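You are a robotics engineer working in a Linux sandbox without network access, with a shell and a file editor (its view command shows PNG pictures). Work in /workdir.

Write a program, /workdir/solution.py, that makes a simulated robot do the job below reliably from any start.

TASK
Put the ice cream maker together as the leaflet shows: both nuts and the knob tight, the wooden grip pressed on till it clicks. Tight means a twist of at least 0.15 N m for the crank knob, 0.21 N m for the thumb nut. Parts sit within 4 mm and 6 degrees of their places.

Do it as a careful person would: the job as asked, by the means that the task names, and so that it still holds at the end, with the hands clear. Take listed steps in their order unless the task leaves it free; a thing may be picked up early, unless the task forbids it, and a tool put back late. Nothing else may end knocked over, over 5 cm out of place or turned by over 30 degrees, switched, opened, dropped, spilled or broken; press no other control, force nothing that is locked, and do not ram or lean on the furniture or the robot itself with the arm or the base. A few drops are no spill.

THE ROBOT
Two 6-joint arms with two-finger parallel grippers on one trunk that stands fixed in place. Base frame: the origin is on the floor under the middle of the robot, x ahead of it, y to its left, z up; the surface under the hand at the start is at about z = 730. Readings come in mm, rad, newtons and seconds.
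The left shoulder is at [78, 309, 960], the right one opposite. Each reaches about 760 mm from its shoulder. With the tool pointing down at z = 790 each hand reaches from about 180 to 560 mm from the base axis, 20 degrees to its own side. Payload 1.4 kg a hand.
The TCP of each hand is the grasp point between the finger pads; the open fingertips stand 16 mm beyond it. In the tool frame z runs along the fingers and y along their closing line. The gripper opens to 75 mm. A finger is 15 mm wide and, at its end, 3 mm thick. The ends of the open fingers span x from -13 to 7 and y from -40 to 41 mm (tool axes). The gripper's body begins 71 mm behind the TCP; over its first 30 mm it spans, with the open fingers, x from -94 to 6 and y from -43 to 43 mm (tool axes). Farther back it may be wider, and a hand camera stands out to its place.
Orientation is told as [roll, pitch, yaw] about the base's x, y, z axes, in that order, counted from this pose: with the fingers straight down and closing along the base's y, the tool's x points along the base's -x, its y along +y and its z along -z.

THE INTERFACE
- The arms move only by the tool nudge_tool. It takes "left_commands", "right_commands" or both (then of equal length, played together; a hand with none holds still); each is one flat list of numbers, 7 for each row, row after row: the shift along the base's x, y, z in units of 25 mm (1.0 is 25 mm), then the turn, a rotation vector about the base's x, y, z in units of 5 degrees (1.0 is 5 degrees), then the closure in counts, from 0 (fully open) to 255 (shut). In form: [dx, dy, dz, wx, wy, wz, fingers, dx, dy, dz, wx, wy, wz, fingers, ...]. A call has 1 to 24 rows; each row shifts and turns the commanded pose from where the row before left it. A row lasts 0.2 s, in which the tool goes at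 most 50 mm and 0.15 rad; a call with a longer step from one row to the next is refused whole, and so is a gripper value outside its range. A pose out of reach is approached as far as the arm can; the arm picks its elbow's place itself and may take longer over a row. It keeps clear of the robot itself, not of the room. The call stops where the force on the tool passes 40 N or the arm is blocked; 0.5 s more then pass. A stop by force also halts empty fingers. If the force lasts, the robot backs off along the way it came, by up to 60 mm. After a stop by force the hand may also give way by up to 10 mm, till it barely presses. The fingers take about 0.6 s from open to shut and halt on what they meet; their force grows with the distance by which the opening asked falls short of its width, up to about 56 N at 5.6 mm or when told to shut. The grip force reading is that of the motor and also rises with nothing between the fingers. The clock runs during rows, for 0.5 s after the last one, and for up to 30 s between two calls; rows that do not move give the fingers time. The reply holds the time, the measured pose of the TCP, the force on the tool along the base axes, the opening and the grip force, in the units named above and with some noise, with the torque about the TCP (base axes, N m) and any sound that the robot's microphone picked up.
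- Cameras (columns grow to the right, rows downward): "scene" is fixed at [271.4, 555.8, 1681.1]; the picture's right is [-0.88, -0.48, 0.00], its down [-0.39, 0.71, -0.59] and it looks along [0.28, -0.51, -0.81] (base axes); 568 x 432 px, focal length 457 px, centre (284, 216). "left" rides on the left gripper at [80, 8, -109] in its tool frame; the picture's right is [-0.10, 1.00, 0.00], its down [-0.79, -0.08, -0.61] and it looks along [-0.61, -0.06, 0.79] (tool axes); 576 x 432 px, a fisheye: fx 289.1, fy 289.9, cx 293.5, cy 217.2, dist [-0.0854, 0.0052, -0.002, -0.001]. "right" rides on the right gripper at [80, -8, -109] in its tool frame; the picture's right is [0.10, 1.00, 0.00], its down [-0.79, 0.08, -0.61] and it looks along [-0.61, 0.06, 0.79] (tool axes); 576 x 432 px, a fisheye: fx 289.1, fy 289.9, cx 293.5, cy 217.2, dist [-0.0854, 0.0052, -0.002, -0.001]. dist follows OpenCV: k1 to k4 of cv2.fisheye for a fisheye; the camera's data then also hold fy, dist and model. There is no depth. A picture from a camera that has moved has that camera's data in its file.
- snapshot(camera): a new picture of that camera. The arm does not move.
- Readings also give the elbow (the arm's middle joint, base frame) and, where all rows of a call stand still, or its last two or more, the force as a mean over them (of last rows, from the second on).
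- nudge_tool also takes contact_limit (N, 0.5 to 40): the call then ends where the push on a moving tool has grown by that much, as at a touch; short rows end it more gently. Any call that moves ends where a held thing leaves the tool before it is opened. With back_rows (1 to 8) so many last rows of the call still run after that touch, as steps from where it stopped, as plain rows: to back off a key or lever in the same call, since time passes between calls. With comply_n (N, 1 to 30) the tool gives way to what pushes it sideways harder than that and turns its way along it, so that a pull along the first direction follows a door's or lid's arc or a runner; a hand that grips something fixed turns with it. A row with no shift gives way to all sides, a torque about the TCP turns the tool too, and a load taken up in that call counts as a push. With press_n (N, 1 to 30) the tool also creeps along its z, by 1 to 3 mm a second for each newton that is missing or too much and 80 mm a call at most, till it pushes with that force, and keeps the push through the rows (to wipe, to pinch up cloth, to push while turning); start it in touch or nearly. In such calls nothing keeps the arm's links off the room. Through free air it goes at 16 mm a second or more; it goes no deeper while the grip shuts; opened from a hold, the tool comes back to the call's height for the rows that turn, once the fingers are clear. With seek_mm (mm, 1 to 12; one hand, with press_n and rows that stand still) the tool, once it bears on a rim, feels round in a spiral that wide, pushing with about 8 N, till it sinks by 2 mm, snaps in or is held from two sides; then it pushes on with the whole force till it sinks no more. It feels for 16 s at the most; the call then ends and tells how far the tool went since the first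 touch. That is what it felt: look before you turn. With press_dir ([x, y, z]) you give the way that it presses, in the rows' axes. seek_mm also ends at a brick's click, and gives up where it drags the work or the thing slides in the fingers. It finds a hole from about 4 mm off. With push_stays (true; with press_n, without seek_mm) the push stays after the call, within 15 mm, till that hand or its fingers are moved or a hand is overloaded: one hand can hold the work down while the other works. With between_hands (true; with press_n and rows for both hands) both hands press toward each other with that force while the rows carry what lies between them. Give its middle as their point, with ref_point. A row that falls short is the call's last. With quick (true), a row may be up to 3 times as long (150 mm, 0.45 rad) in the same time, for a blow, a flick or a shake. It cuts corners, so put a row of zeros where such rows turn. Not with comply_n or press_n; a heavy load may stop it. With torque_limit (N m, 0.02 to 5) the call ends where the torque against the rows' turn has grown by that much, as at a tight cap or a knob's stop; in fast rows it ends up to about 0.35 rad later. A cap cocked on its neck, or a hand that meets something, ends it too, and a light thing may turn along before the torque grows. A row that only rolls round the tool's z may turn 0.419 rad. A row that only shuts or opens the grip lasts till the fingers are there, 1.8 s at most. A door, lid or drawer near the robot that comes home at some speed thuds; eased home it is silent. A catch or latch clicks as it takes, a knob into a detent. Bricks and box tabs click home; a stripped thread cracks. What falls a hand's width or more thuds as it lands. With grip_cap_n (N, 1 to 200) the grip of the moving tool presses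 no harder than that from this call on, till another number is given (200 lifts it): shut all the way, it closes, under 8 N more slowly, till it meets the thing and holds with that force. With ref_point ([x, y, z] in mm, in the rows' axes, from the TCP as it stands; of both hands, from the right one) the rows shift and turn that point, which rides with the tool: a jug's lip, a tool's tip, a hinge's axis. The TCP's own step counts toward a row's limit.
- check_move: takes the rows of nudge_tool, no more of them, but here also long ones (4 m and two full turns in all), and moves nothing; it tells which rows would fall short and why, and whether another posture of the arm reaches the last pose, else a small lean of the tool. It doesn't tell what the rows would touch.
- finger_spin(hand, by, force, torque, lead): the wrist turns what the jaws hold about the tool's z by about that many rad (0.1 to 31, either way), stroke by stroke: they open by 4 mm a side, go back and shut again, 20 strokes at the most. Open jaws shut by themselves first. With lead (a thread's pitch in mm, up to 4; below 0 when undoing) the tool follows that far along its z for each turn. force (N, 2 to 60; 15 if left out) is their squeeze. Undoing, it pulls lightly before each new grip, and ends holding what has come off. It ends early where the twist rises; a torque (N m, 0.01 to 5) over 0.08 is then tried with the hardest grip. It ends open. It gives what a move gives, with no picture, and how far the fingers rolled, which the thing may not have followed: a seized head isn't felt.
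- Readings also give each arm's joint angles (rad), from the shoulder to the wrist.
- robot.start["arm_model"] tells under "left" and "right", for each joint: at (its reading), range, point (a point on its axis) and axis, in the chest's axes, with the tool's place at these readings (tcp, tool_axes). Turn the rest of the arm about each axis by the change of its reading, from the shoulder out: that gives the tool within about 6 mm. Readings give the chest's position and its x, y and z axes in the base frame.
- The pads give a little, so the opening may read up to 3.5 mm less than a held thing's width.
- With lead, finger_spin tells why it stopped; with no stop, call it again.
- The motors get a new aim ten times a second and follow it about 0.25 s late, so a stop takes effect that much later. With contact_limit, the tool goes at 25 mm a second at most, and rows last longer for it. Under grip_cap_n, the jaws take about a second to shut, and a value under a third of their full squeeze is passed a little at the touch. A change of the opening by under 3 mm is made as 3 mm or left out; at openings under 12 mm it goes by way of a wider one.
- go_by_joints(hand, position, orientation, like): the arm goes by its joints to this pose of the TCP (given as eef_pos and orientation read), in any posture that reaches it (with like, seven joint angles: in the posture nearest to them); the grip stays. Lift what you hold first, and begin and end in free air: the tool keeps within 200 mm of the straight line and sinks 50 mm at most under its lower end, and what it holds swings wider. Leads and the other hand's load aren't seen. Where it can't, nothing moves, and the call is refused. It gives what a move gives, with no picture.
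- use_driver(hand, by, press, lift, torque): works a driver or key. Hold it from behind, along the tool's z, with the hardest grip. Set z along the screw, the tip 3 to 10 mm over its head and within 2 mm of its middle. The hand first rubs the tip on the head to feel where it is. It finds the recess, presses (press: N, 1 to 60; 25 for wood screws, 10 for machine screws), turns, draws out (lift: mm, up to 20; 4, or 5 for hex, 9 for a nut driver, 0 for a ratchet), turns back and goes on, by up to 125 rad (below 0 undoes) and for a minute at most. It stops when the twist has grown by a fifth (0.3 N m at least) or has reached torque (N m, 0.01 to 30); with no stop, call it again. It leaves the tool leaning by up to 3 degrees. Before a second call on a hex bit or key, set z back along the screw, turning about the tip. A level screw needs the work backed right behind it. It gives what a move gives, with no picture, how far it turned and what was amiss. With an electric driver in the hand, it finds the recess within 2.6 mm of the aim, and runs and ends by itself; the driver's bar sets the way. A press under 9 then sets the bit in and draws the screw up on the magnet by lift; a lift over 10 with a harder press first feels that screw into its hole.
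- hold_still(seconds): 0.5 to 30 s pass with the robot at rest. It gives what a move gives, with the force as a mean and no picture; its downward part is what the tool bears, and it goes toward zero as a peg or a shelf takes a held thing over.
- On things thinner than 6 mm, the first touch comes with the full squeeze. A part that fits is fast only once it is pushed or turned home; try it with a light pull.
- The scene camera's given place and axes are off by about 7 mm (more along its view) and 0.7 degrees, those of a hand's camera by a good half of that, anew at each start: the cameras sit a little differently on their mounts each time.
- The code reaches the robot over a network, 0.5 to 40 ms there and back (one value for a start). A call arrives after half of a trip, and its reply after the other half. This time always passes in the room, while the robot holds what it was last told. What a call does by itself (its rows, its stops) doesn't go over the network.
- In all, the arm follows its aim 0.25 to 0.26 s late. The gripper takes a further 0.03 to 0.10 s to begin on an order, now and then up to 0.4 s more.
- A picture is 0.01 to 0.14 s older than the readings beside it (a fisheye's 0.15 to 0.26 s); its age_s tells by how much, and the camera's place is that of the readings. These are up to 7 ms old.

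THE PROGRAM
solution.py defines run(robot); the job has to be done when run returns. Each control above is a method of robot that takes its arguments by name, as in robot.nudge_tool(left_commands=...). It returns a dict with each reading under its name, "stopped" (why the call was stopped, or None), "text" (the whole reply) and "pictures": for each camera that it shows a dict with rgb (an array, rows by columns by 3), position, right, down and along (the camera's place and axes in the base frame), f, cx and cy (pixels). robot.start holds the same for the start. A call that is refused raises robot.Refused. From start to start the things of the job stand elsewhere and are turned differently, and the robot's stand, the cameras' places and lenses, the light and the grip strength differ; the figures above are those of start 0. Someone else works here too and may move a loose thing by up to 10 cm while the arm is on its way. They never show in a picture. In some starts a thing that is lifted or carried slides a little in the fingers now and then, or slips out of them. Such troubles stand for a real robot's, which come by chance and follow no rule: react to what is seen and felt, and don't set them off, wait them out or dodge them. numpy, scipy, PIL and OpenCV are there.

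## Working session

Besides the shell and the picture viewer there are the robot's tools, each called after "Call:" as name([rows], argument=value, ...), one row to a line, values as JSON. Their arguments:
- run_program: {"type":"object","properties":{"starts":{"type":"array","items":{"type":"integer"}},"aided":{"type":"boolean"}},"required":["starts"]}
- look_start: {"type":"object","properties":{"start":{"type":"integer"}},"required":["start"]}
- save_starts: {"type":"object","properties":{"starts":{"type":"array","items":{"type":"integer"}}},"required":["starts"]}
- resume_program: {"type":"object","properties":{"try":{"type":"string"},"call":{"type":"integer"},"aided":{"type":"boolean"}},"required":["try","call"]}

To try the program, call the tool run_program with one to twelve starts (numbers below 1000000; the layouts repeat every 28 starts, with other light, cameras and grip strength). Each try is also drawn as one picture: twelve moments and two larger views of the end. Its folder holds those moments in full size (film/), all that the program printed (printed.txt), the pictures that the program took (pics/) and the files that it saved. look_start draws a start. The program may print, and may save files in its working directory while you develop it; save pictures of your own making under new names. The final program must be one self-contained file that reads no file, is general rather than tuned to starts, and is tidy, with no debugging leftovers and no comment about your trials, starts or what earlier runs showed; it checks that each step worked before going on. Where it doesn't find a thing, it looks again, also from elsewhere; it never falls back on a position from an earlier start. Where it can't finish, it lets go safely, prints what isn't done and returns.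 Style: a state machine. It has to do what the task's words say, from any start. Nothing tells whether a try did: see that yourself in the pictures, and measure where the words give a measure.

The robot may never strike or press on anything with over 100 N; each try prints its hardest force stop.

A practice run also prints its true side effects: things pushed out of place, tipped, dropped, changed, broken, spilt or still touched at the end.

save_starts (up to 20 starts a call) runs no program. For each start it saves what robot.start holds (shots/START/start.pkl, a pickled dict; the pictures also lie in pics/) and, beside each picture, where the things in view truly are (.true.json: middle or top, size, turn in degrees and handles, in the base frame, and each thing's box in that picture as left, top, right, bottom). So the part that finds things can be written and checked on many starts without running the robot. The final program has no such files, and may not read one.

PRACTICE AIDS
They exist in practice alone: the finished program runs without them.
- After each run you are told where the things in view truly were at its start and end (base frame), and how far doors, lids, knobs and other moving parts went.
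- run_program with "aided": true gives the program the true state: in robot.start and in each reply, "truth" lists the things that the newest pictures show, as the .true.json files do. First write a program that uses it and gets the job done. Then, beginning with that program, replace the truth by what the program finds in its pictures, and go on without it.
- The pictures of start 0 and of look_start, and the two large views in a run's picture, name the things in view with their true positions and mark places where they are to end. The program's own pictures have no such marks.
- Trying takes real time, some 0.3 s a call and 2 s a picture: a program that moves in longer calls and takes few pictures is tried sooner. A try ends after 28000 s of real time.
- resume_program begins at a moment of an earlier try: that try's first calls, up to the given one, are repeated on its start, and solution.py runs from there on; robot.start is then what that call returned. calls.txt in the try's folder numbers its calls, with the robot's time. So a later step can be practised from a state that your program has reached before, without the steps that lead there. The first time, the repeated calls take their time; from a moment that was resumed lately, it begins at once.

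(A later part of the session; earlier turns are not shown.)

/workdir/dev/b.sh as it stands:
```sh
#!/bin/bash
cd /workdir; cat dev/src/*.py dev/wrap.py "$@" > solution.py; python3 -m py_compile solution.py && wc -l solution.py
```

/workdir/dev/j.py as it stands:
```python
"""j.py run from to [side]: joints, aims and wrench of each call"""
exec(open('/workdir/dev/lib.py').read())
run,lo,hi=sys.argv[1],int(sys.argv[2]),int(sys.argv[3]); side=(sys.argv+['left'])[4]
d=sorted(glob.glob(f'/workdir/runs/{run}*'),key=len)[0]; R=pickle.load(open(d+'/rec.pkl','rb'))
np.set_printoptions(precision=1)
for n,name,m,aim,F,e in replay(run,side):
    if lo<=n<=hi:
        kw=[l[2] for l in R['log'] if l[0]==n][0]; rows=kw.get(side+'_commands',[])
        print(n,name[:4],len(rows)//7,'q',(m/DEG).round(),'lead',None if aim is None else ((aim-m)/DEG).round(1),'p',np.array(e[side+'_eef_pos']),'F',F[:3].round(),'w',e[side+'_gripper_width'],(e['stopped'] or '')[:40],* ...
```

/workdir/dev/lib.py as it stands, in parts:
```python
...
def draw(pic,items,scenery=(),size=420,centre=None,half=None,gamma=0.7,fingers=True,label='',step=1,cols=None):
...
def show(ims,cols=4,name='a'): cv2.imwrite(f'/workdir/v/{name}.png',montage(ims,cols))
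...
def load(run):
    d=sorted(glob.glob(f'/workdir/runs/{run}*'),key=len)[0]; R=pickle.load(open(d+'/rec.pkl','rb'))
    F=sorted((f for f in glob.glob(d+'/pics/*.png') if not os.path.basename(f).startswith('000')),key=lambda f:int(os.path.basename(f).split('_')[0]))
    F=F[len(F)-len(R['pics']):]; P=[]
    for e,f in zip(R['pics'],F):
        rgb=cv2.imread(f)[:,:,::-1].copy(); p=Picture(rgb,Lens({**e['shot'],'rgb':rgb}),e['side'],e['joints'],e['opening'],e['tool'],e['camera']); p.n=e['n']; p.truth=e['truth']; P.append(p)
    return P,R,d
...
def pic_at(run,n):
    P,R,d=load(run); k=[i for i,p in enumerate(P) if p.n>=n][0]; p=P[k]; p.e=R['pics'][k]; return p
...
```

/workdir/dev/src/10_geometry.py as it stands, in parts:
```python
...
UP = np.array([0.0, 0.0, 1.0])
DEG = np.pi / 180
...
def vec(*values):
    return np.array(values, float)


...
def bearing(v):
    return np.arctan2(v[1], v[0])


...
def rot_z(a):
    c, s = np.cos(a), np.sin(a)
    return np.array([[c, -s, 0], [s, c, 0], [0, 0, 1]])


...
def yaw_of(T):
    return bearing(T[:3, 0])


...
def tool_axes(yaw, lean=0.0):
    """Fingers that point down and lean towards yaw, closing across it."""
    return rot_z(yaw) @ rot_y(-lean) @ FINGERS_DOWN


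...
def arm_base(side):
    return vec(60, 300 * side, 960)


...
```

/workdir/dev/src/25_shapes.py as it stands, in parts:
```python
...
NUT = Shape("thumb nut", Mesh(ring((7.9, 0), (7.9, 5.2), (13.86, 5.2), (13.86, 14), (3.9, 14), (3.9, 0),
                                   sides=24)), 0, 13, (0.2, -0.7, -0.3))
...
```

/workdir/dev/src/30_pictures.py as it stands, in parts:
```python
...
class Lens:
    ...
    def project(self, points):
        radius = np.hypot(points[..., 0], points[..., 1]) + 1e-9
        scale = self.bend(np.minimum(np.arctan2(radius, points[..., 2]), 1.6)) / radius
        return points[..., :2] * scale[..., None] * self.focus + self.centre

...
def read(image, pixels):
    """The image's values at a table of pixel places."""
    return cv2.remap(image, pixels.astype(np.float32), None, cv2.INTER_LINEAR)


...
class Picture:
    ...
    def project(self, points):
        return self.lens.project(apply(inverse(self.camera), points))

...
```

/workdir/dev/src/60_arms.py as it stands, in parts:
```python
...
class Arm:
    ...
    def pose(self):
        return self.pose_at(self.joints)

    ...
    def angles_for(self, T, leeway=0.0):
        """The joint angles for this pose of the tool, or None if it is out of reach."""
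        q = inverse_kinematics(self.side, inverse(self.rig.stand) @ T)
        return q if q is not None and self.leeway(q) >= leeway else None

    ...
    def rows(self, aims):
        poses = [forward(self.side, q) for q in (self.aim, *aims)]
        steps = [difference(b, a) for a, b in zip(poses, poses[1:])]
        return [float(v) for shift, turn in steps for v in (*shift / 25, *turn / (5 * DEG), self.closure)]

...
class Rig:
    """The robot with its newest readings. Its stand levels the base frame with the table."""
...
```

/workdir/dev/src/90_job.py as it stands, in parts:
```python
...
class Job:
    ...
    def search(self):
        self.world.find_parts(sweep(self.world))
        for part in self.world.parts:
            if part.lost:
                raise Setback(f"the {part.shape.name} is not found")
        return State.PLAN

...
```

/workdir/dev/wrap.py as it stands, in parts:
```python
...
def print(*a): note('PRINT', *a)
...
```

```bash
cd /workdir; ls runs | grep 037; for s in 1 8; do echo == $s; python3 dev/m.py 037_start$s -s | cut -c1-130 | head -50; done
```

```text
037_start0
037_start1
037_start10
037_start2
037_start22
037_start3
037_start4
037_start5
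037_start7
037_start8
== 1
0 SURVEY
64 FETCH can left lean 20 [446. 387.] -> [373. 182.]
113 truth cream can [0 -1. 11.5] yaw 221.00 tilt 0
113 FETCH dasher left lean 60 [706. 419.] -> [380 225.]
162 truth dasher [-1. 0 16.] yaw 106.00 tilt 0
162 FETCH lid left lean 40 [399. 640] -> [380 232.]
203 truth can lid [0 -1. 149.] yaw -6.00 tilt 0
203 FETCH top frame left lean 40 [532. -132.] -> [382. 233.]
241 truth top frame [0 1. 181.] yaw 180.00 tilt 0
241 FETCH nut left lean 0 [325. -48.] -> [384. 336.]
407 truth nut [-108.1 -0.2 191.] yaw 118.00 tilt 0
407 FETCH nut left lean 30 [629. 284.] -> [415. 439.]
422 at put_down:2246 put_down:1856 travel:1713 swing:940 send:924
422 PRINT Setback: the left arm was stopped: stopped in row 6 (left hand): the held thing left the tool; .
428 SEARCH
489 PRINT lost nut [563. 340 725.] true
491 FETCH nut left lean 0 [563. 340] -> [390 122.]
745 at screw:2266 run_down:2094
745 PRINT Setback: the nut does not get tight.
967 at screw:2266 run_down:2094
967 PRINT Setback: the nut does not get tight.
1188 at screw:2266 run_down:2094
1188 PRINT Setback: the nut does not get tight.
1406 at screw:2266 run_down:2094
1406 PRINT Setback: the nut does not get tight.
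1625 at screw:2266 run_down:2094
1625 PRINT Setback: the nut does not get tight.
1625 FINISH
1633 PRINT Not done: nut, bushing, crank, knob, wooden grip
== 8
0 SURVEY
64 FETCH can left lean 20 [340 190] -> [354. 521.]
90 FETCH lid left lean 20 [307. 318.] -> [298. 618.]
116 DRAG tub left lean 4 [478. 156.] -> [293. 210]
153 FETCH can left lean 20 [390 432.] -> [320 108.]
206 truth cream can [0.9 0.5 11.5] yaw 64.00 tilt 0
206 FETCH dasher left lean 30 [556. 481.] -> [351. 143.]
259 truth dasher [1.3 1.8 16.] yaw -150.00 tilt 0
259 FETCH lid left lean 40 [296. 615.] -> [346. 145.]
300 truth can lid [0.4 1.3 149.] yaw -68.00 tilt 0
301 FETCH top frame right lean 30 [402. -380] -> [351. 138.]
315 see dasher 0.00/0 0.00/0 [0 0 0] [0 0 0] NONE
321 see dasher 0.00/0 0.00/0 [0 0 0] [0 0 0] NONE
341 truth top frame [0.9 0.5 181.] yaw -180.00 tilt 0
341 FETCH nut right lean 0 [470 -64.] -> [380 -40]
371 FETCH nut left lean 0 [379. -39.] -> [304. 48.]
541 truth nut [-107.8 0.1 191.] yaw 74.00 tilt 0
542 FETCH nut right lean 0 [267. -249.] -> [360 -40]
570 FETCH nut left lean 0 [360 -41.] -> [403. 237.]
729 at screw:2266 run_down:2089 _logged_roll:2372 roll:2046 send:924
729 PRINT Setback: the left arm was stopped: stopped in row 10 (left hand): the held thing left the tool; .
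780 at screw:2266 run_down:2089 _logged_roll:2372 roll:2046 send:924
780 PRINT Setback: the left arm was stopped: stopped in row 7 (left hand): the held thing left the tool; .
801 at screw:2266 run_down:2089 _logged_roll:2372 roll:2046 send:924
801 PRINT Setback: the left arm was stopped: stopped in row 5 (left hand): the held thing left the tool; .
877 at screw:2266 run_down:2089 _logged_roll:2372 roll:2046 send:924
877 PRINT Setback: the left arm was stopped: stopped in row 10 (left hand): the held thing left the tool; .
898 at screw:2266 run_down:2089 _logged_roll:2372 roll:2046 send:924
898 PRINT Setback: the left arm was stopped: stopped in row 6 (left hand): the held thing left the tool; .
926 at screw:2266 run_down:2089 _logged_roll:2372 roll:2046 send:924
926 PRINT Setback: the left arm was stopped: stopped in row 5 (left hand): the held thing left the tool; .
926 FINISH
933 PRINT Not done: nut, bushing, crank, knob, wooden grip
```

```bash
cd /workdir; python3 dev/m.py 037_start1 500 745 -r | grep -v '^[0-9]* see' | sed 's/twist/tw/;s/roll //' | cut -c1-100 | awk 'NR<14 || NR>34' | head -50; echo; python3 dev/m.py 037_start8 690 810 -r | sed 's/twist/tw/;s/roll //' | cut -c1-100
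```

```text
504 INSERT
519 lower from 14.5 to 5.0 (8.6) in 2 [-2.5 1.4] [0.3 0.7 -0.1]
527 lower from 14.5 to 8.8 (8.2) in 3 [0.3 0.4] [0 -0.2 0]
529 -61 at -61 h 8.2 tw -0.05 Tz 0.00 [-1.4 -3.1 -7.5] w 27.00
534 SCREW
543 124 at 124 h 0.0 tw -0.06 Tz -0.01 [0 1.1 0.3] w 44.00
548 64 at 64 h 0.0 tw -0.05 Tz 0.00 [-0.1 -0.4 -1.7] w 27.00
549 4 at 4 h 0.0 tw -0.01 Tz 0.02 [0.5 -1.3 -1.8] w 27.00
550 -56 at -55 h 0.0 tw 0.01 Tz 0.03 [-0.2 -1.6 -1.5] w 27.00
551 -116 at -116 h 0.0 tw -0.01 Tz 0.02 [-1.9 -1.8 -1.2] w 27.00
555 124 at 124 h 0.0 tw 0.00 Tz 0.02 [0.9 2. -1.1] w 44.00
562 64 at 64 h 0.0 tw -0.01 Tz 0.01 [-0.8 -0.8 0.2] w 26.70
563 4 at 4 h 0.0 tw -0.02 Tz 0.00 [-1.2 0.1 0.1] w 26.70
613 -116 at -116 h 0.0 tw -0.01 Tz 0.01 [-0.2 -0.2 0] w 26.40
617 124 at 124 h 0.0 tw -0.07 Tz -0.05 [0.2 -0.7 0.3] w 43.40
622 64 at 65 h 0.0 tw 0.01 Tz 0.03 [0.8 0.1 -0.1] w 26.40
623 4 at 4 h 0.0 tw -0.06 Tz -0.04 [-0.3 -0.2 0] w 26.40
624 -56 at -56 h 0.0 tw 0.01 Tz 0.03 [0 -0.5 0] w 26.40
625 -116 at -116 h 0.0 tw -0.03 Tz -0.01 [-0.9 -1.4 0] w 26.40
629 124 at 124 h 0.0 tw -0.05 Tz -0.03 [-0.5 -0.9 -0.3] w 43.40
634 64 at 64 h 0.0 tw 0.01 Tz 0.03 [0.3 -0.3 -0.8] w 26.40
635 4 at 4 h 0.0 tw -0.01 Tz 0.01 [0.6 -0.9 -0.3] w 26.40
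636 -56 at -56 h 0.0 tw 0.06 Tz 0.08 [-0.2 -0.3 -0.3] w 26.40
637 -116 at -116 h 0.0 tw 0.00 Tz 0.02 [-1. -1.7 -0.6] w 26.40
641 124 at 124 h 0.0 tw -0.05 Tz -0.03 [-1.6 -2.3 -0.2] w 44.30
646 64 at 64 h 0.0 tw -0.01 Tz 0.01 [-0.1 -0.1 0.1] w 26.00
647 4 at 4 h 0.0 tw 0.02 Tz 0.04 [-1.1 0 0] w 26.00
648 -56 at -56 h 0.0 tw 0.01 Tz 0.03 [-0.6 0.3 0.2] w 26.00
649 -116 at -116 h 0.0 tw -0.01 Tz 0.01 [-0.1 -0.2 0.7] w 26.00
653 124 at 124 h 0.0 tw -0.05 Tz -0.03 [-1.1 -1.9 -0.9] w 44.00
658 64 at 65 h 0.0 tw 0.00 Tz 0.02 [-0.4 0.8 -1.4] w 26.40
659 4 at 4 h 0.0 tw 0.02 Tz 0.04 [-0.4 0.9 0.4] w 26.40
660 -56 at -56 h 0.0 tw 0.03 Tz 0.05 [-0.3 1.5 -1.2] w 26.40
661 -116 at -116 h 0.0 tw -0.01 Tz 0.01 [-0.3 1. 0.2] w 26.40
665 124 at 124 h 0.0 tw -0.04 Tz -0.02 [-1.3 -1.2 0.8] w 44.30
670 64 at 65 h 0.0 tw -0.02 Tz 0.00 [-1.1 -0.1 -0.6] w 26.40
671 4 at 4 h 0.0 tw 0.00 Tz 0.02 [-0.9 0.3 0.3] w 26.40
672 -56 at -56 h 0.0 tw 0.00 Tz 0.02 [-0.2 1.2 -0.4] w 26.40
673 -116 at -116 h 0.0 tw 0.01 Tz 0.03 [-0.4 0.1 -0.2] w 26.00
677 124 at 124 h 0.0 tw 0.01 Tz 0.03 [-0.6 0 1.1] w 44.00
682 64 at 64 h 0.0 tw -0.01 Tz 0.01 [0.4 0.9 -0.1] w 26.40
683 4 at 4 h 0.0 tw -0.01 Tz 0.01 [-0.2 -1. -0.3] w 26.40
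684 -56 at -56 h 0.0 tw -0.01 Tz 0.01 [-0.9 -1.6 0.3] w 26.40
685 -116 at -116 h 0.0 tw 0.02 Tz 0.04 [-0.5 -0.6 0.5] w 26.40
689 124 at 124 h 0.0 tw -0.04 Tz -0.02 [-1.8 1.3 2.] w 44.30
694 64 at 64 h 0.0 tw -0.01 Tz 0.01 [0.4 1. 0.3] w 26.00
695 4 at 4 h 0.0 tw -0.02 Tz 0.00 [0.1 -0.5 0.4] w 26.00
696 -56 at -56 h 0.0 tw -0.05 Tz -0.03 [-0.6 -1.7 0.5] w 26.00
697 -116 at -116 h 0.0 tw 0.03 Tz 0.05 [-0.6 0.2 0.7] w 26.00
701 124 at 124 h 0.0 tw -0.03 Tz -0.01 [-0.8 -0.6 1.8] w 44.00

690 56 at 56 h 2.1 tw 0.01 Tz 0.07 [-1.4 0.4 -0.6] w 26.40
691 -4 at -3 h 2.1 tw -0.04 Tz 0.02 [-1.3 1.9 -0.7] w 26.40
692 -64 at -64 h 2.1 tw -0.01 Tz 0.05 [-0.1 2. -0.8] w 26.40
693 -124 at -123 h 2.1 tw -0.03 Tz 0.03 [1.3 0.9 -0.5] w 26.40
697 116 at 116 h 1.3 tw -0.01 Tz 0.04 [0.7 0.1 0.8] w 43.40
702 56 at 57 h 1.3 tw -0.01 Tz 0.04 [-1.7 0.4 -0.8] w 26.40
703 -4 at -3 h 1.3 tw 0.00 Tz 0.05 [-0.9 2.6 -1.1] w 26.40
704 -64 at -64 h 1.3 tw -0.04 Tz 0.01 [0 2.3 -0.8] w 26.40
705 -124 at -123 h 1.3 tw 0.00 Tz 0.05 [0.8 1. -1.] w 26.40
709 116 at 116 h 0.5 tw -0.12 Tz -0.07 [-0.3 -0.1 0.6] w 43.40
714 56 at 57 h 0.5 tw -0.01 Tz 0.04 [-1.2 1.3 -0.4] w 26.40
715 -4 at -3 h 0.5 tw 0.01 Tz 0.06 [-1.4 2.4 -0.7] w 26.40
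716 -64 at -63 h 0.5 tw 0.00 Tz 0.05 [0.2 2.3 -0.7] w 26.40
717 -124 at -123 h 0.5 tw -0.05 Tz 0.00 [1.1 1.8 -0.5] w 26.40
721 116 at 116 h 0.0 tw -0.05 Tz 0.00 [0.4 -0.5 0.4] w 43.40
726 56 at 57 h 0.0 tw 0.08 Tz 0.13 [-1.5 0 -0.4] w 26.40
727 -4 at -3 h 0.0 tw 0.06 Tz 0.11 [-1.2 2.1 -0.1] w 26.60
728 -64 at -63 h 0.0 tw 0.02 Tz 0.07 [0.4 -0.6 -0.5] w 26.60
729 at screw:2266 run_down:2089 _logged_roll:2372 roll:2046 send:924
729 PRINT Setback: the left arm was stopped: stopped in row 10 (left hand): the held thing left the 
729 RECOVER
735 PLAN
735 SCREW
739 see nut 0.58/102 [0.2 -0.9 -5.2] [-0.1 0 0]
746 116 at 116 h 1.1 tw -0.02 Tz 0.03 [1.1 1.4 -0.3] w 43.70
751 56 at 58 h 1.1 tw 0.03 Tz 0.08 [0 1.3 -0.9] w 26.90
752 -4 at -3 h 1.1 tw 0.07 Tz 0.13 [-0.3 0.2 -0.4] w 26.90
753 -64 at -63 h 1.1 tw 0.09 Tz 0.17 [-0.2 -0.6 -0.1] w 26.90
754 -124 at -123 h 1.1 tw 0.07 Tz 0.17 [0.4 1.1 0.8] w 26.90
758 116 at 116 h 0.2 tw -0.14 Tz -0.01 [1. 3.1 0.4] w 43.70
765 56 at 57 h 0.2 tw 0.01 Tz 0.14 [-1.5 0 -0.7] w 26.90
766 -4 at -3 h 0.2 tw -0.01 Tz 0.13 [0.2 0.5 0] w 26.90
767 -64 at -63 h 0.2 tw -0.01 Tz 0.12 [0.1 -1. 0.6] w 26.90
768 -124 at -123 h 0.2 tw 0.00 Tz 0.13 [-0.3 0.3 1.2] w 26.90
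772 116 at 116 h 0.0 tw -0.20 Tz -0.07 [-1.4 0 0.6] w 43.90
777 56 at 57 h 0.0 tw -0.01 Tz 0.12 [-0.4 0 -0.8] w 26.90
778 -4 at -2 h 0.0 tw 0.04 Tz 0.17 [0.4 1.1 -0.3] w 26.90
779 -64 at -64 h 0.0 tw -0.04 Tz 0.09 [1.7 -5.1 0.4] w 26.20
780 at screw:2266 run_down:2089 _logged_roll:2372 roll:2046 send:924
780 PRINT Setback: the left arm was stopped: stopped in row 7 (left hand): the held thing left the t
780 RECOVER
786 PLAN
786 SCREW
790 see nut 0.61/103 [-0.3 0.7 -1.5] [0 0 0]
795 116 at 116 h 0.0 tw -0.06 Tz -0.01 [-1.6 -0.1 -0.1] w 43.70
800 56 at 57 h 0.0 tw -0.02 Tz 0.03 [3.1 5.7 -0.3] w 26.20
801 at screw:2266 run_down:2089 _logged_roll:2372 roll:2046 send:924
801 PRINT Setback: the left arm was stopped: stopped in row 5 (left hand): the held thing left the t
801 RECOVER
807 PLAN
807 SCREW
810 see nut 0.55/104 [0 0 -0.4] [0 0 0]
```

```bash
cd /workdir; python3 dev/m.py 037_start1 407 545 | grep -v roll | cut -c1-130; cat > dev/t1.py <<'E'
exec(open('/workdir/dev/lib.py').read())
P,R,d=load('037_start1')
for p in P:
    if 490<p.n<545 or p.n in range(405,425): print(p.n,[(t['name'],t['centre'],t.get('tilt')) for t in p.truth if 'nut' in t['name']])
ns=[p.n for p in P if 490<p.n<560]
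ims=[]
for n in ns[:8]:
    p=pic_at('037_start1',n); T=[f[2] for f in p.e['fits'] if f[0]=='thumb nut']
    T=T[-1] if T else [x[3] for x in p.e['parts'] if x[0]=='thumb nut'][-1]
    ims.append(draw(p,[(NUT.mesh,T)],centre=p.project(T[:3,3]+7*UP),half=55,size=320,label=str(n),step=3))
show(ims,4)
E
python3 dev/t1.py
```

```text
407 PLAN
407 truth nut [-108.1 -0.2 191.] yaw 118.00 tilt 0
407 FETCH nut left lean 30 [629. 284.] -> [415. 439.]
410 see nut 0.68/100 [-1. 0.5 2.2] [0 0 0]
420 see nut 0.72/99 [-0.5 0.4 0.7] [-0.1 0.1 0.1]
421 PUT_DOWN
422 at put_down:2246 put_down:1856 travel:1713 swing:940 send:924
422 PRINT Setback: the left arm was stopped: stopped in row 6 (left hand): the held thing left the tool; .
422 RECOVER
428 PLAN
428 SEARCH
489 PRINT lost nut [563. 340 725.] true
490 PLAN
491 FETCH nut left lean 0 [563. 340] -> [390 122.]
494 see nut 0.62/103 [0 0.5 1.5] [0 0 0]
503 see nut 0.61/102 [0.3 0.1 0] [-0.1 -0.4 0]
504 INSERT
509 see nut 0.58/101 [0 0 -0.2] [-0.3 0 0]
514 see nut 0.59/101 [0 0 0] [0 0 0]
519 lower from 14.5 to 5.0 (8.6) in 2 [-2.5 1.4] [0.3 0.7 -0.1]
522 see nut 0.57/101 [0 0 0] [-0.1 0.1 0]
527 lower from 14.5 to 8.8 (8.2) in 3 [0.3 0.4] [0 -0.2 0]
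534 SCREW
538 see nut 0.54/102 0.64/91 [-0.1 -0.3 -12.6] [-0.8 -0.5 0]
406 [('thumb nut', [631.0, 299.0, 737.0], 0), ('thumb nut', [382.0, 348.0, 928.0], 0)]
410 [('thumb nut', [631.0, 299.0, 737.0], 0), ('thumb nut', [382.0, 348.0, 928.0], 0)]
420 [('thumb nut', [627.0, 298.0, 773.0], 1), ('thumb nut', [382.0, 348.0, 928.0], 0)]
494 []
503 [('thumb nut', [558.0, 354.0, 773.0], 179), ('thumb nut', [382.0, 348.0, 928.0], 0)]
509 [('thumb nut', [394.0, 133.0, 959.0], 179), ('thumb nut', [382.0, 348.0, 928.0], 0)]
514 [('thumb nut', [392.0, 132.0, 947.0], 179), ('thumb nut', [382.0, 348.0, 928.0], 0)]
522 [('thumb nut', [384.0, 132.0, 943.0], 179), ('thumb nut', [382.0, 348.0, 928.0], 0)]
538 [('thumb nut', [391.0, 132.0, 928.0], 180), ('thumb nut', [382.0, 348.0, 928.0], 0)]
```

View /workdir/v/a.png

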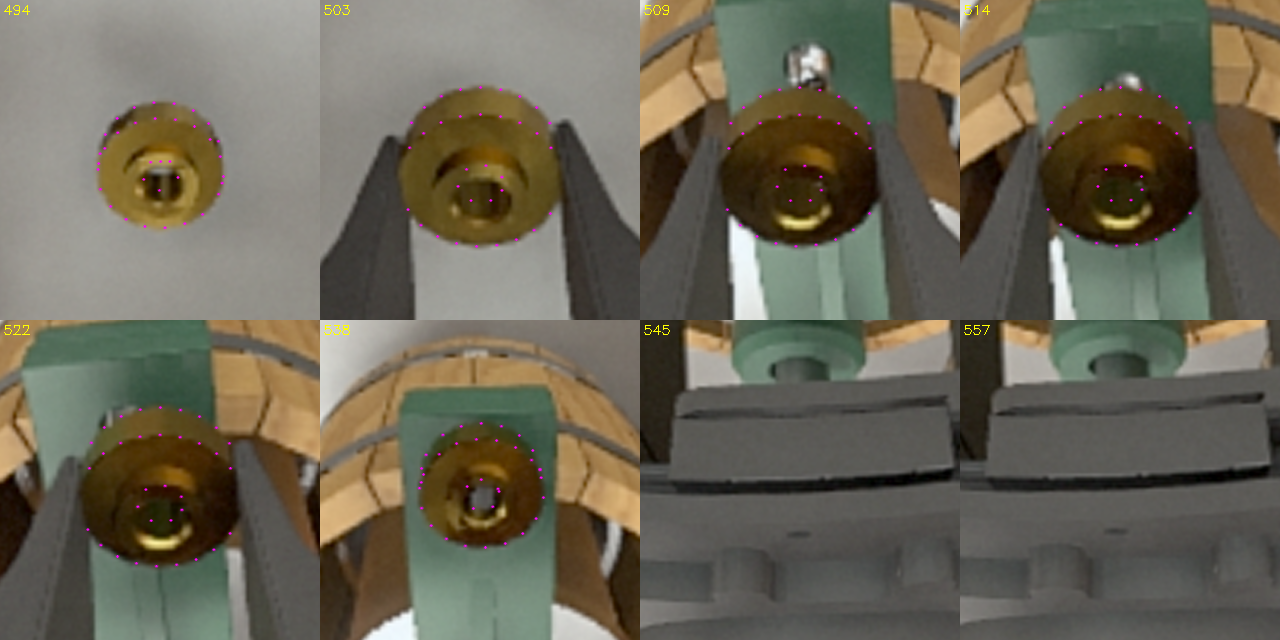

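```bash
cd /workdir; python3 dev/m.py 037_start5 285 | cut -c1-150; python3 dev/m.py 037_start2 -s 780 | cut -c1-150;
```

```text
286 see top frame 0.60/565 [1.5 -1.7 0.3] [-0.2 0.1 -0.1]
292 see top frame 0.61/501 [0.2 -0.1 -0.2] [-0.5 -0.2 0]
293 PUT_DOWN
297 see top frame 0.60/501 [0 0.2 -0.2] [0 -0.2 0]
302 lower from 6.3 to -0.5 (-2.0) in 3 [-0.1 0.5] [0 0 0]
308 see top frame 0.60/563 [0.1 -0.5 0.2] [0 0.1 0]
309 PLAN
310 FETCH top frame left lean 20 [218. -97.] -> [393. 228.]
313 see top frame 0.74/538 [1.4 0 1.9] [-0.2 -0.1 0.2]
321 at fetch:2242 take:1826 close_on:1759
321 PRINT Setback: the fingers have not closed on the top frame.
321 RECOVER
327 PLAN
327 FETCH top frame left lean 20 [219. -97.] -> [393. 228.]
330 see top frame 0.66/561 [-1.4 -0.2 1.7] [-0.3 0 -0.3]
338 at fetch:2242 take:1826 close_on:1759
338 PRINT Setback: the fingers have not closed on the top frame.
338 RECOVER
344 PLAN
344 FETCH top frame left lean 20 [218. -97.] -> [393. 228.]
345 at fetch:2242 take:1822 travel:1715 swing:940 send:924
345 PRINT Setback: the left arm was stopped: stopped in row 9 (left hand): the arm was blocked; .
345 RECOVER
347 PLAN
347 FETCH top frame left lean 20 [218. -97.] -> [393. 228.]
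350 see top frame 0.72/538 [0.5 -0.2 -1.4] [-0.3 -0.1 0.1]
358 at fetch:2242 take:1826 close_on:1759
358 PRINT Setback: the fingers have not closed on the top frame.
358 RECOVER
364 PLAN
364 FETCH top frame left lean 20 [219. -97.] -> [393. 228.]
367 see top frame 0.67/600 [-0.3 0.6 1.6] [-0.2 0.1 0]
375 at fetch:2242 take:1826 close_on:1759
375 PRINT Setback: the fingers have not closed on the top frame.
375 RECOVER
379 at recover:2292 withdraw:1814 let_go:1772 rise:1751 glide:956 send:924
379 PRINT Setback: the left arm was stopped: stopped in row 6 (left hand): the force on the tool passed its limit at 47 N (the readings are from after
379 FINISH
386 PRINT Not done: top frame, nut, nut, bushing, crank, knob, wooden grip
786 truth nut [-108. 1.1 191.] yaw -53.00 tilt 0
786 truth nut [108. -1.1 191.] yaw -148.00 tilt 0
786 FETCH bushing left lean 20 [547. 56.] -> [394. 233.]
828 truth white bushing [0.3 -1. 208.5] yaw -134.00 tilt 0
829 FETCH crank right lean 30 [600 -192.] -> [497. 55.]
856 FETCH crank left lean 10 [503. 65.] -> [394. 228.]
876 see dasher 0.00/0 0.00/0 [0 0 0] [0 0 0] NONE
881 see dasher 0.00/0 0.00/0 [0 0 0] [0 0 0] NONE
890 see dasher 0.00/0 0.00/0 [0 0 0] [0 0 0] NONE
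898 see dasher 0.00/0 0.00/0 [0 0 0] [0 0 0] NONE
906 see dasher 0.00/0 0.00/0 [0 0 0] [0 0 0] NONE
915 see dasher 0.00/0 0.00/0 [0 0 0] [0 0 0] NONE
925 see dasher 0.00/0 0.00/0 [0 0 0] [0 0 0] NONE
934 see dasher 0.00/0 0.00/0 [0 0 0] [0 0 0] NONE
943 see dasher 0.00/0 0.00/0 [0 0 0] [0 0 0] NONE
953 see dasher 0.00/0 0.00/0 [0 0 0] [0 0 0] NONE
963 see dasher 0.00/0 0.00/0 [0 0 0] [0 0 0] NONE
972 see dasher 0.00/0 0.00/0 [0 0 0] [0 0 0] NONE
982 see dasher 0.00/0 0.00/0 [0 0 0] [0 0 0] NONE
992 see dasher 0.00/0 0.00/0 [0 0 0] [0 0 0] NONE
1002 see dasher 0.00/0 0.00/0 [0 0 0] [0 0 0] NONE
1011 see dasher 0.00/0 0.00/0 [0 0 0] [0 0 0] NONE
1020 see dasher 0.00/0 0.00/0 [0 0 0] [0 0 0] NONE
1029 see dasher 0.00/0 0.00/0 [0 0 0] [0 0 0] NONE
1039 see dasher 0.00/0 0.00/0 [0 0 0] [0 0 0] NONE
1048 see dasher 0.00/0 0.00/0 [0 0 0] [0 0 0] NONE
1058 see dasher 0.00/0 0.00/0 [0 0 0] [0 0 0] NONE
1067 see dasher 0.00/0 0.00/0 [0 0 0] [0 0 0] NONE
1074 at insert:2256 insert:1920
1074 PRINT Setback: the crank does not go home.
1077 at plan:2210 begin:2228
1077 PRINT Setback: no way is found to go on.
1080 at plan:2210 begin:2228
1080 PRINT Setback: no way is found to go on.
1083 at plan:2210 begin:2228
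1083 PRINT Setback: no way is found to go on.
1086 at plan:2210 begin:2228
1086 PRINT Setback: no way is found to go on.
1089 at plan:2210 begin:2228
1089 PRINT Setback: no way is found to go on.
1089 FINISH
1093 PRINT Not done: crank, knob, wooden grip
```

```bash
cd /workdir; python3 dev/j.py 037_start5 311 327 left | cut -c1-140;  python3 dev/j.py 037_start5 344 346 left | cut -c1-170; python3 dev/j.py 037_start5 374 380 left | cut -c1-170; python3 dev/m.py 037_start2 868 1075 | grep lower | cut -c1-100;  cat > dev/t1.py <<'E'
exec(open('/workdir/dev/lib.py').read())
P,R,d=load('037_start5')
for p in P:
    if p.n>300: print(p.n,[(t['centre'],t['yaw'],t.get('tilt')) for t in p.truth if 'frame' in t['name']])
P,R,d=load('037_start2')
for p,e in zip(P,R['pics']):
    if 800<p.n<900 or p.n>1050: print(p.n,[(t['name'],t['centre'],t['yaw'],t.get('tilt')) for t in p.truth if t['name'] in('dasher','crank')],[(x[0],round(yaw_of(x[3])/DEG)) for x in e['parts'] if x[0] in ('dasher','crank')])
E
python3 dev/t1.py
```

```text
311 nudg 21 q [69. 32. 98. 25. 91. 15.] lead [ 2.   3.4 -0.2 -3.4 -0.1 -0.2] p [ 213.2 -120.7  832.6] F [-0.  2.  1.] w 74.8 
312 hold 0 q [69. 32. 98. 25. 91. 15.] lead [ 2.   3.4 -0.2 -3.4 -0.1 -0.2] p [ 213.1 -120.8  832.6] F [-1.  1.  1.] w 74.8 
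314 nudg 7 q [68. 33. 99. 24. 91. 15.] lead [ 3.   5.4  0.9 -5.8 -0.2 -0.3] p [ 218.1 -118.8  828.9] F [0. 1. 0.] w 63.8 
315 nudg 6 q [68. 33. 99. 23. 91. 15.] lead [ 4.3  7.5  0.5 -7.8 -0.4 -0.3] p [ 218.4 -119.7  827. ] F [-0. -0.  1.] w 63.8 
316 nudg 6 q [68. 33. 99. 24. 91. 15.] lead [ 5.6  9.2  0.1 -9.8 -0.4 -0.4] p [ 216.3 -115.7  825.1] F [ 1. -1.  0.] w 63.8 
317 nudg 9 q [ 68.  32. 101.  26.  91.  15.] lead [  7.1  14.1   0.6 -16.9  -0.4  -0.5] p [ 213.  -103.8  825.7] F [ 1. -2.  0.] w 63.8 
318 nudg 13 q [ 68.  31. 100.  25.  91.  15.] lead [  7.1  14.8   0.3 -16.7  -0.7  -0.5] p [ 215.4 -107.   831.7] F [ 0. -0.  1.] w 63.8 
319 nudg 13 q [ 68.  31. 100.  26.  91.  15.] lead [  7.2  14.7   0.6 -17.1  -0.8  -0.3] p [ 214.8 -105.6  831. ] F [1. 2. 1.] w 63.8 
320 nudg 13 q [ 68.  31. 100.  26.  91.  15.] lead [  7.4  14.9   0.6 -17.2  -0.7  -0.2] p [ 215.6 -104.   831.6] F [ 0. -1.  1.] w 63.8 
321 nudg 2 q [ 68.  31. 101.  25.  91.  15.] lead [  7.3  14.9   0.1 -16.7  -0.7  -0.4] p [ 214.1 -103.4  829.7] F [-0. -0.  1.] w 0.0 
322 nudg 13 q [61. 24. 91. 45. 91. 15.] lead [  7.3   6.8   9.6 -19.4  -0.1   0.3] p [256.5 -66.  908.8] F [-1.  2. -1.] w 0.0 
323 nudg 11 q [53. 24. 71. 67. 92. 14.] lead [  7.6   0.6  20.  -22.1  -0.4   0.5] p [300.3 -30.3 998.7] F [-3.  4. -2.] w 0.0 
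324 nudg 2 q [53. 24. 71. 67. 92. 14.] lead [  7.7   0.6  20.  -22.1  -0.4   0.6] p [300.6 -30.  999. ] F [-2.  2. -2.] w 18.0 
325 nudg 12 q [48. 32. 44. 83. 92. 14.] lead [ 4.8 -4.5 12.  -3.6 -0.4  0.3] p [ 342.7  -22.1 1062.6] F [-2.  2. -2.] w 18.0 
326 nudg 2 q [48. 32. 44. 83. 92. 14.] lead [ 4.8 -4.5 12.  -3.5 -0.7  0.3] p [ 343.1  -22.1 1062.9] F [-2.  2. -2.] w 74.5 
327 nudg 0 q [48. 32. 44. 83. 92. 14.] lead [ 4.8 -4.5 12.  -3.5 -0.7  0.3] p [ 343.2  -22.1 1062.9] F [-1.  1. -3.] w 74.5 
344 nudg 0 q [36. 52. 26. 74. 95. 15.] lead [  8.9 -19.2  42.7 -13.9  -1.8  -1.1] p [494.2  -5.4 999.3] F [-6.  5. -6.] w 74.5 
345 nudg 9 q [60. 31. 92. 34. 92. 15.] lead [ 0. -0.  0. -0.  0.  0.] p [279.9 -94.1 868.3] F [ 2. -2.  1.] w 74.5 stopped in row 9 (left hand): the arm wa
346 nudg 3 q [60. 31. 92. 34. 92. 15.] lead [ 0.  -0.  -0.4  0.   0.  -0. ] p [278.7 -92.1 866. ] F [ 2. -2.  0.] w 74.5 
374 nudg 17 q [ 62.  41. 100.  28.  91.  14.] lead [ 13.6   1.6   4.  -18.9  -4.   -0.3] p [243.4 -55.2 762.4] F [ 1. -1. -2.] w 64.0 
375 nudg 2 q [ 62.  41. 100.  27.  91.  14.] lead [ 13.5   1.6   3.7 -18.4  -3.5  -0.3] p [242.  -56.5 762. ] F [ 2. -1. -1.] w 0.0 
376 nudg 13 q [48. 45. 88. 46. 96. 14.] lead [ 13.6  -3.5  11.8 -18.4  -5.2   0.2] p [324.8  14.8 784.2] F [-3.  4.  1.] w 0.0 
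377 nudg 12 q [ 35.  56.  64.  68. 103.  16.] lead [ 12.9 -11.5  24.6 -21.9  -7.2  -1.7] p [409.7  85.4 807. ] F [-1.  0.  0.] w 0.0 
378 nudg 2 q [ 35.  56.  64.  68. 103.  16.] lead [ 12.8 -11.5  24.7 -21.9  -7.1  -1.9] p [409.3  84.5 806.8] F [-3.  1. -1.] w 17.8 
379 nudg 12 q [ 32.  67.  38.  76. 105.  19.] lead [ 0. -0.  0. -0.  0.  0.] p [475.3  79.2 824.8] F [-9.  4.  3.] w 18.0 stopped in row 6 (left hand): the force 
380 nudg 3 q [ 32.  67.  39.  77. 105.  18.] lead [ 0.  -0.4 -1.5 -0.4 -0.1  0. ] p [467.6  84.4 816.7] F [-3.  2. -1.] w 18.0 
887 lower from 24.9 to 11.8 (0.0) in 3 [-0.6 -0.7] [-0.1 -0.5 -0.1]
895 lower from 17.3 to 11.5 (0.0) in 3 [-0.3 1.3] [-0.1 -0.4 0]
903 lower from 16.7 to 12.7 (0.0) in 2 [-0.5 -0.3] [-0.2 -0.7 -0.1]
912 lower from 16.9 to 13.4 (0.0) in 2 [0.5 0.1] [-0.2 -0.9 0]
922 lower from 19.1 to 11.7 (0.0) in 3 [-1.6 -1.1] [-0.1 -0.5 0]
931 lower from 17.0 to 12.4 (0.0) in 2 [-1.6 -1.8] [-0.1 -0.2 -0.2]
940 lower from 16.3 to 12.5 (0.0) in 2 [-1.6 -0.8] [0.1 -0.4 -0.2]
950 lower from 17.5 to 12.3 (0.0) in 3 [-1.6 -0.4] [-0.3 -0.5 -0.2]
960 lower from 17.3 to 12.0 (0.0) in 3 [1.9 0.2] [0 -1.1 -0.2]
969 lower from 16.5 to 12.7 (0.0) in 2 [-1.7 -0.7] [-0.2 0 -0.2]
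979 lower from 19.7 to 12.7 (0.0) in 3 [1.6 0.5] [0 -1.2 0]
989 lower from 18.0 to 11.9 (0.0) in 3 [-1.3 -0.6] [-0.2 -0.5 -0.1]
999 lower from 17.1 to 11.9 (0.0) in 3 [1.8 1.3] [-0.3 -1.1 0.1]
1008 lower from 16.8 to 12.4 (0.0) in 2 [1.4 -0.6] [0 -0.7 -0.1]
1017 lower from 16.9 to 12.5 (0.0) in 2 [-2.8 0.4] [-0.3 -0.2 0.1]
1026 lower from 17.3 to 12.8 (0.0) in 2 [-2.3 -0.3] [-0.4 -0.1 0.1]
1036 lower from 17.9 to 12.1 (0.0) in 3 [-2.3 -0.4] [-0.3 -0.6 0]
1045 lower from 17.1 to 12.7 (0.0) in 2 [-1.5 -0.5] [-0.2 -0.1 -0.1]
1055 lower from 18.3 to 12.1 (0.0) in 3 [1.2 -0.1] [-0.2 -1.2 0]
1064 lower from 16.4 to 11.9 (0.0) in 2 [-0.5 -1.5] [-0.3 0 0]
1073 lower from 16.3 to 12.5 (0.0) in 2 [-2.8 0.5] [-0.1 -0.5 -0.1]
308 [([220.0, -115.0, 744.0], -93.0, 0)]
313 [([220.0, -115.0, 744.0], -93.0, 0)]
330 [([220.0, -115.0, 744.0], -93.0, 0)]
350 [([220.0, -115.0, 744.0], -93.0, 0)]
367 [([220.0, -115.0, 744.0], -93.0, 0)]
804 [('dasher', [410.0, 217.0, 858.0], 119.0, 0), ('crank', [617.0, -175.0, 748.0], 62.0, 0)] [('dasher', 119), ('crank', 64)]
810 [('dasher', [410.0, 217.0, 858.0], 119.0, 0), ('crank', [617.0, -175.0, 748.0], 62.0, 0)] [('dasher', 120), ('crank', 64)]
827 [('dasher', [410.0, 217.0, 858.0], 119.0, 0), ('crank', [617.0, -175.0, 748.0], 62.0, 0)] [('dasher', 120), ('crank', 64)]
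832 [('dasher', [410.0, 217.0, 858.0], 119.0, 0), ('crank', [617.0, -175.0, 748.0], 62.0, 0)] [('dasher', 119), ('crank', 64)]
839 [('dasher', [410.0, 217.0, 858.0], 119.0, 0), ('crank', [611.0, -174.0, 790.0], 62.0, 2)] [('dasher', 119), ('crank', 64)]
843 [('dasher', [410.0, 217.0, 858.0], 119.0, 0), ('crank', [521.0, 67.0, 783.0], 58.0, 1)] [('dasher', 119), ('crank', 60)]
854 [('dasher', [410.0, 217.0, 858.0], 119.0, 0), ('crank', [528.0, 76.0, 748.0], 58.0, 0)] [('dasher', 119), ('crank', 60)]
860 [('dasher', [410.0, 217.0, 858.0], 119.0, 0), ('crank', [528.0, 76.0, 748.0], 58.0, 0)] [('dasher', 119), ('crank', 60)]
871 [('dasher', [410.0, 217.0, 858.0], 119.0, 0), ('crank', [528.0, 76.0, 793.0], 58.0, 1)] [('dasher', 119), ('crank', 60)]
876 [('dasher', [410.0, 217.0, 858.0], 119.0, 0), ('crank', [376.0, 198.0, 1005.0], -154.0, 1)] [('dasher', 119), ('crank', -152)]
881 [('dasher', [410.0, 217.0, 858.0], 119.0, 0), ('crank', [379.0, 202.0, 994.0], -152.0, 1)] [('dasher', 120), ('crank', -150)]
890 [('dasher', [410.0, 217.0, 858.0], 119.0, 0), ('crank', [379.0, 202.0, 980.0], -152.0, 5)] [('dasher', 120), ('crank', -150)]
898 [('dasher', [410.0, 217.0, 858.0], 119.0, 0), ('crank', [379.0, 203.0, 981.0], -152.0, 2)] [('dasher', 120), ('crank', -150)]
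1058 [('dasher', [410.0, 218.0, 858.0], 117.0, 0), ('crank', [380.0, 204.0, 979.0], -152.0, 3)] [('dasher', 120), ('crank', -150)]
1067 [('dasher', [410.0, 218.0, 858.0], 116.0, 0), ('crank', [386.0, 195.0, 979.0], -140.0, 2)] [('dasher', 120), ('crank', -138)]
```

View /workdir/runs/037_start5/film.png

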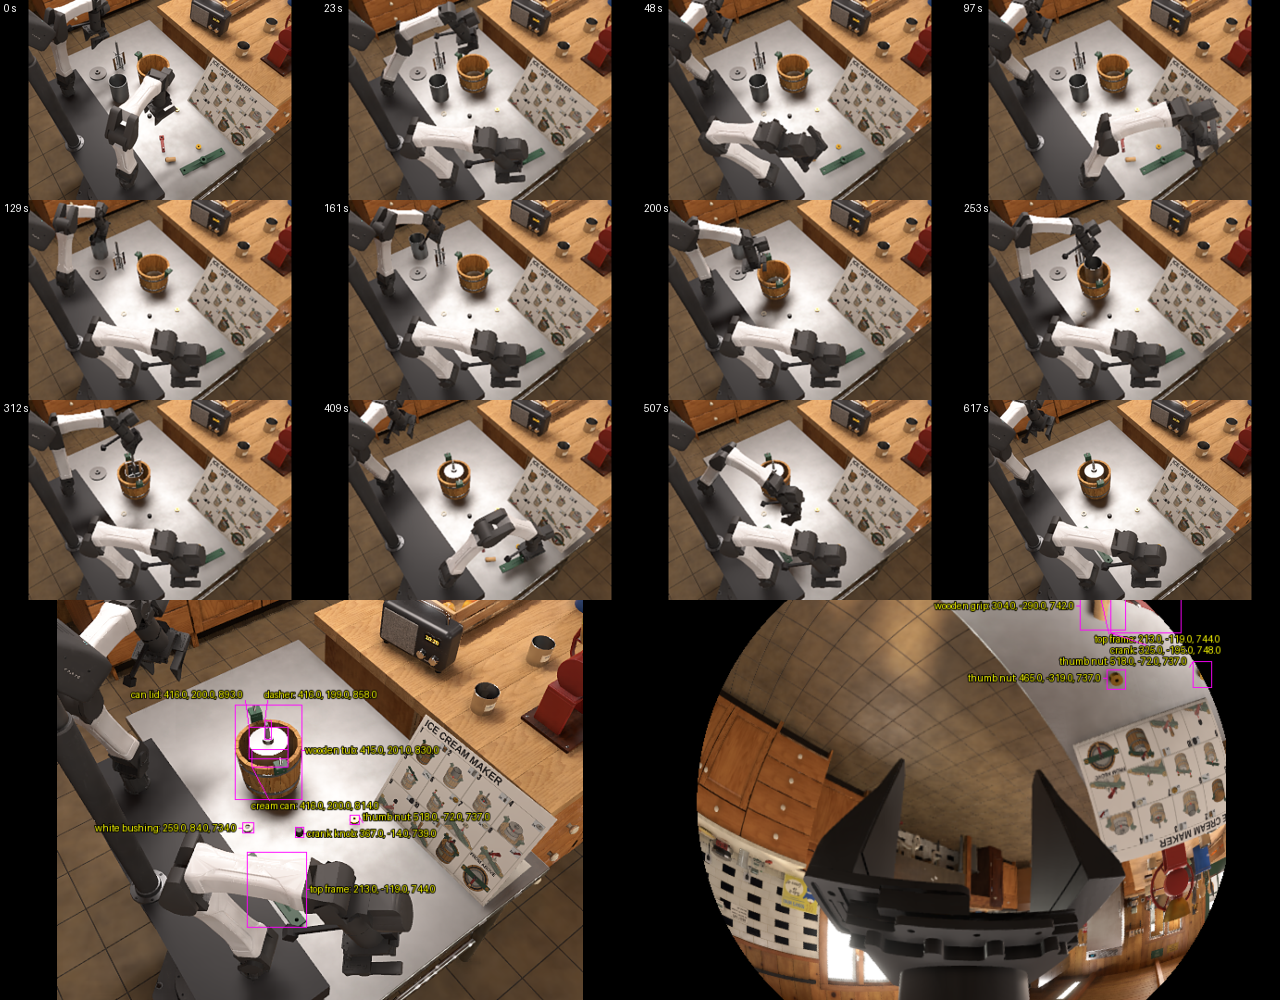

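```bash
cd /workdir; cat > dev/t1.py <<'E'
import pickle,glob,re,collections
R=pickle.load(open('/workdir/runs/037_start5/rec.pkl','rb'))
for n,name,kw,e in R['log']:
    if n in (311,317): print(n,[k for k in e if not k.startswith(('left_','right_'))]); print([l for l in e['text'].split('\n') if not l.startswith(('left_','right_','chest'))])
C=collections.Counter()
for f in sorted(glob.glob('/workdir/runs/03[2-9]*/rec.pkl')):
    for n,name,kw,e in pickle.load(open(f,'rb'))['log']:
        for l in e['text'].split('\n'):
            if not l.startswith(('left_','right_','chest','time')) and 'joints allow' not in l: C[re.sub(r'-?[\d.]+','#',l)[:200]]+=1
for k,v in C.most_common(20): print(v,k)
E
python3 dev/t1.py
```

```text
311 ['stopped', 'text', 'time', 'left hand out of reach, approached as far as the arm can', "left joints allow a turn about the tool's z of", 'chest position', 'chest axes']
['time: 441.4', "left hand out of reach, approached as far as the arm can: row 20 (row 20: the arm would meet the robot's body; short by 10.0 mm and 0.017 rad)", "left joints allow a turn about the tool's z of: [0.0, -1.571]"]
317 ['stopped', 'text', 'time', 'left hand out of reach, approached as far as the arm can', "left joints allow a turn about the tool's z of", 'chest position', 'chest axes']
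['time: 448.4', "left hand out of reach, approached as far as the arm can: row 5 (row 5: the arm would meet the robot's body; short by 4.0 mm and 0.0 rad)", "left joints allow a turn about the tool's z of: [0.0, -1.571]"]
2109 taken
64 stops so far: #, the hardest at # N
32 stops so far: #
23 left hand out of reach, approached as far as the arm can: row # (row #: the arm would meet the robot's body; short by # mm and # rad)
19 stopped in row # (left hand): the held thing left the tool; the commanded pose is now the measured one
5 left hand out of reach, approached as far as the arm can: row # (row #: joint # at its end (# is at the shoulder); short by # mm and # rad)
5 heard: snap
2 stopped in row # (right hand): the held thing left the tool; the commanded pose is now the measured one
2 stopped in row # (left hand): the force on the tool passed its limit at # N (the readings are from after the stop); the commanded pose is now the measured one
1 heard: thud, thud, thud, thud
1 heard: thud
1 stopped (left hand): the force on the tool passed its limit at # N (the readings are from after the stop); the commanded pose is now the measured one
1 stopped in row # (left hand): the arm was blocked; the commanded pose is now the measured one
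```

```bash
cd /workdir; cat > dev/x_body.py <<'E'

def run(robot):
    rig = Rig(robot); out = []; rng = np.random.default_rng(1)
    for k in range(420):
        arm = rig.arms[k % 2]; s = arm.side
        y = s * rng.uniform(-230, 640); z = rng.choice([745, 760, 790, 850, 930, 1000, 1080]); lean = rng.choice([0, 0, 20, 40, 70]) * DEG; roll = rng.uniform(-100, 100) * DEG
        Ts = []
        for x in np.arange(340, -20, -15):
            az = bearing(vec(x, y, 0) - arm_base(s)); T = pose((x, y, z), tool_axes(az, lean) @ rot_z(roll)); q = arm.angles_for(T, 2 * DEG)
            if q is None:
                if Ts: break
                continue
            Ts.append(q)
        if len(Ts) < 4: continue
        Ts = Ts[:22]
        try: r = robot.check_move(**{arm.name + '_commands': arm.rows([(arm.aim + Ts[0]) / 2 - vec(0, 0.2, 0, 0, 0, 0), *Ts])})
        except robot.Refused as e: out.append((s, Ts, 'REF ' + str(e))); continue
        out.append((s, Ts, r['text']))
    _pickle.dump(out, open('body.pkl', 'wb')); _bi.print(len(out), out[0][2][:300], out[5][2][:300])
E
bash dev/b.sh dev/x_body.py; cat > dev/t1.py <<'E'
import pickle,glob,re,collections
for f in sorted(glob.glob('/workdir/runs/03[2-9]*/rec.pkl')):
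    L=[(n,re.search(r'row \d+: ([^;]*); short by (.*) rad',e['text']).groups(),[round(x) for x in e['left_eef_pos']]) for n,name,kw,e in pickle.load(open(f,'rb'))['log'] if 'out of reach' in e['text']]
    if L: print(f.split('/')[3],len(L),L[:3])
E
python3 dev/t1.py
```

```text
2465 solution.py
032_start10 4 [(212, ("the arm would meet the robot's body", '12.0 mm and 0.0'), [304, 467, 832]), (215, ("the arm would meet the robot's body", '5.0 mm and 0.0'), [307, 470, 828]), (216, ("the arm would meet the robot's body", '10.0 mm and 0.0'), [297, 463, 823])]
033_start10 1 [(667, ('joint 4 at its end (1 is at the shoulder)', '6.0 mm and 0.017'), [359, 99, 956])]
037_start5 23 [(311, ("the arm would meet the robot's body", '10.0 mm and 0.017'), [213, -121, 833]), (314, ("the arm would meet the robot's body", '7.0 mm and 0.0'), [218, -119, 829]), (315, ("the arm would meet the robot's body", '8.0 mm and 0.017'), [218, -120, 827])]
```

Call:
run_program(starts=[5], aided=true)

```text
start 5: the program ran to its end; ended at 4 s after 276 calls; force stops 0; side effects: none; picture: runs/038_start5/film.png
truly, at the start (base frame, mm): wooden tub middle [529.0, 177.0, 830.0], turned 107.0 degrees; cream can middle [310.0, 203.0, 802.0], turned 17.0 degrees; dasher middle [428.0, 406.0, 842.0], turned -169.0 degrees; can lid middle [283.0, 436.0, 744.0], turned -74.0 degrees; top frame middle [434.0, -390.0, 744.0], turned 171.0 degrees; white bushing middle [259.0, 84.0, 734.0], turned 89.0 degrees; crank middle [325.0, -195.0, 748.0], turned -119.0 degrees; thumb nut middle [518.0, -72.0, 737.0], turned 43.0 degrees; thumb nut middle [465.0, -319.0, 737.0], turned -6.0 degrees; crank knob middle [367.0, -14.0, 739.0], turned -49.0 degrees; wooden grip middle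 [304.0, -290.0, 742.0], turned -30.0 degrees
truly, at the end (base frame, mm): wooden tub middle [529.0, 177.0, 830.0], turned 107.0 degrees; cream can middle [310.0, 203.0, 802.0], turned 17.0 degrees; dasher middle [428.0, 406.0, 842.0], turned -169.0 degrees; can lid middle [283.0, 436.0, 744.0], turned -74.0 degrees; top frame middle [434.0, -390.0, 744.0], turned 171.0 degrees; white bushing middle [259.0, 84.0, 734.0], turned 89.0 degrees; crank middle [325.0, -195.0, 748.0], turned -119.0 degrees; thumb nut middle [518.0, -72.0, 737.0], turned 43.0 degrees; thumb nut middle [465.0, -319.0, 737.0], turned -6.0 degrees; crank knob middle [367.0, -14.0, 739.0], turned -49.0 degrees; wooden grip middle [304.0, -290.0, 742.0], turned -30.0 degrees
276 every row is in reach right hand would fall short: row 12, 13, 14, 15, 16, 17, 18, 19, 20, 21, 22, 23 (row 12: the arm would meet the robot's body; short by 9.0 mm and 0.035 rad; no clear posture reaches the last pose from here)
```

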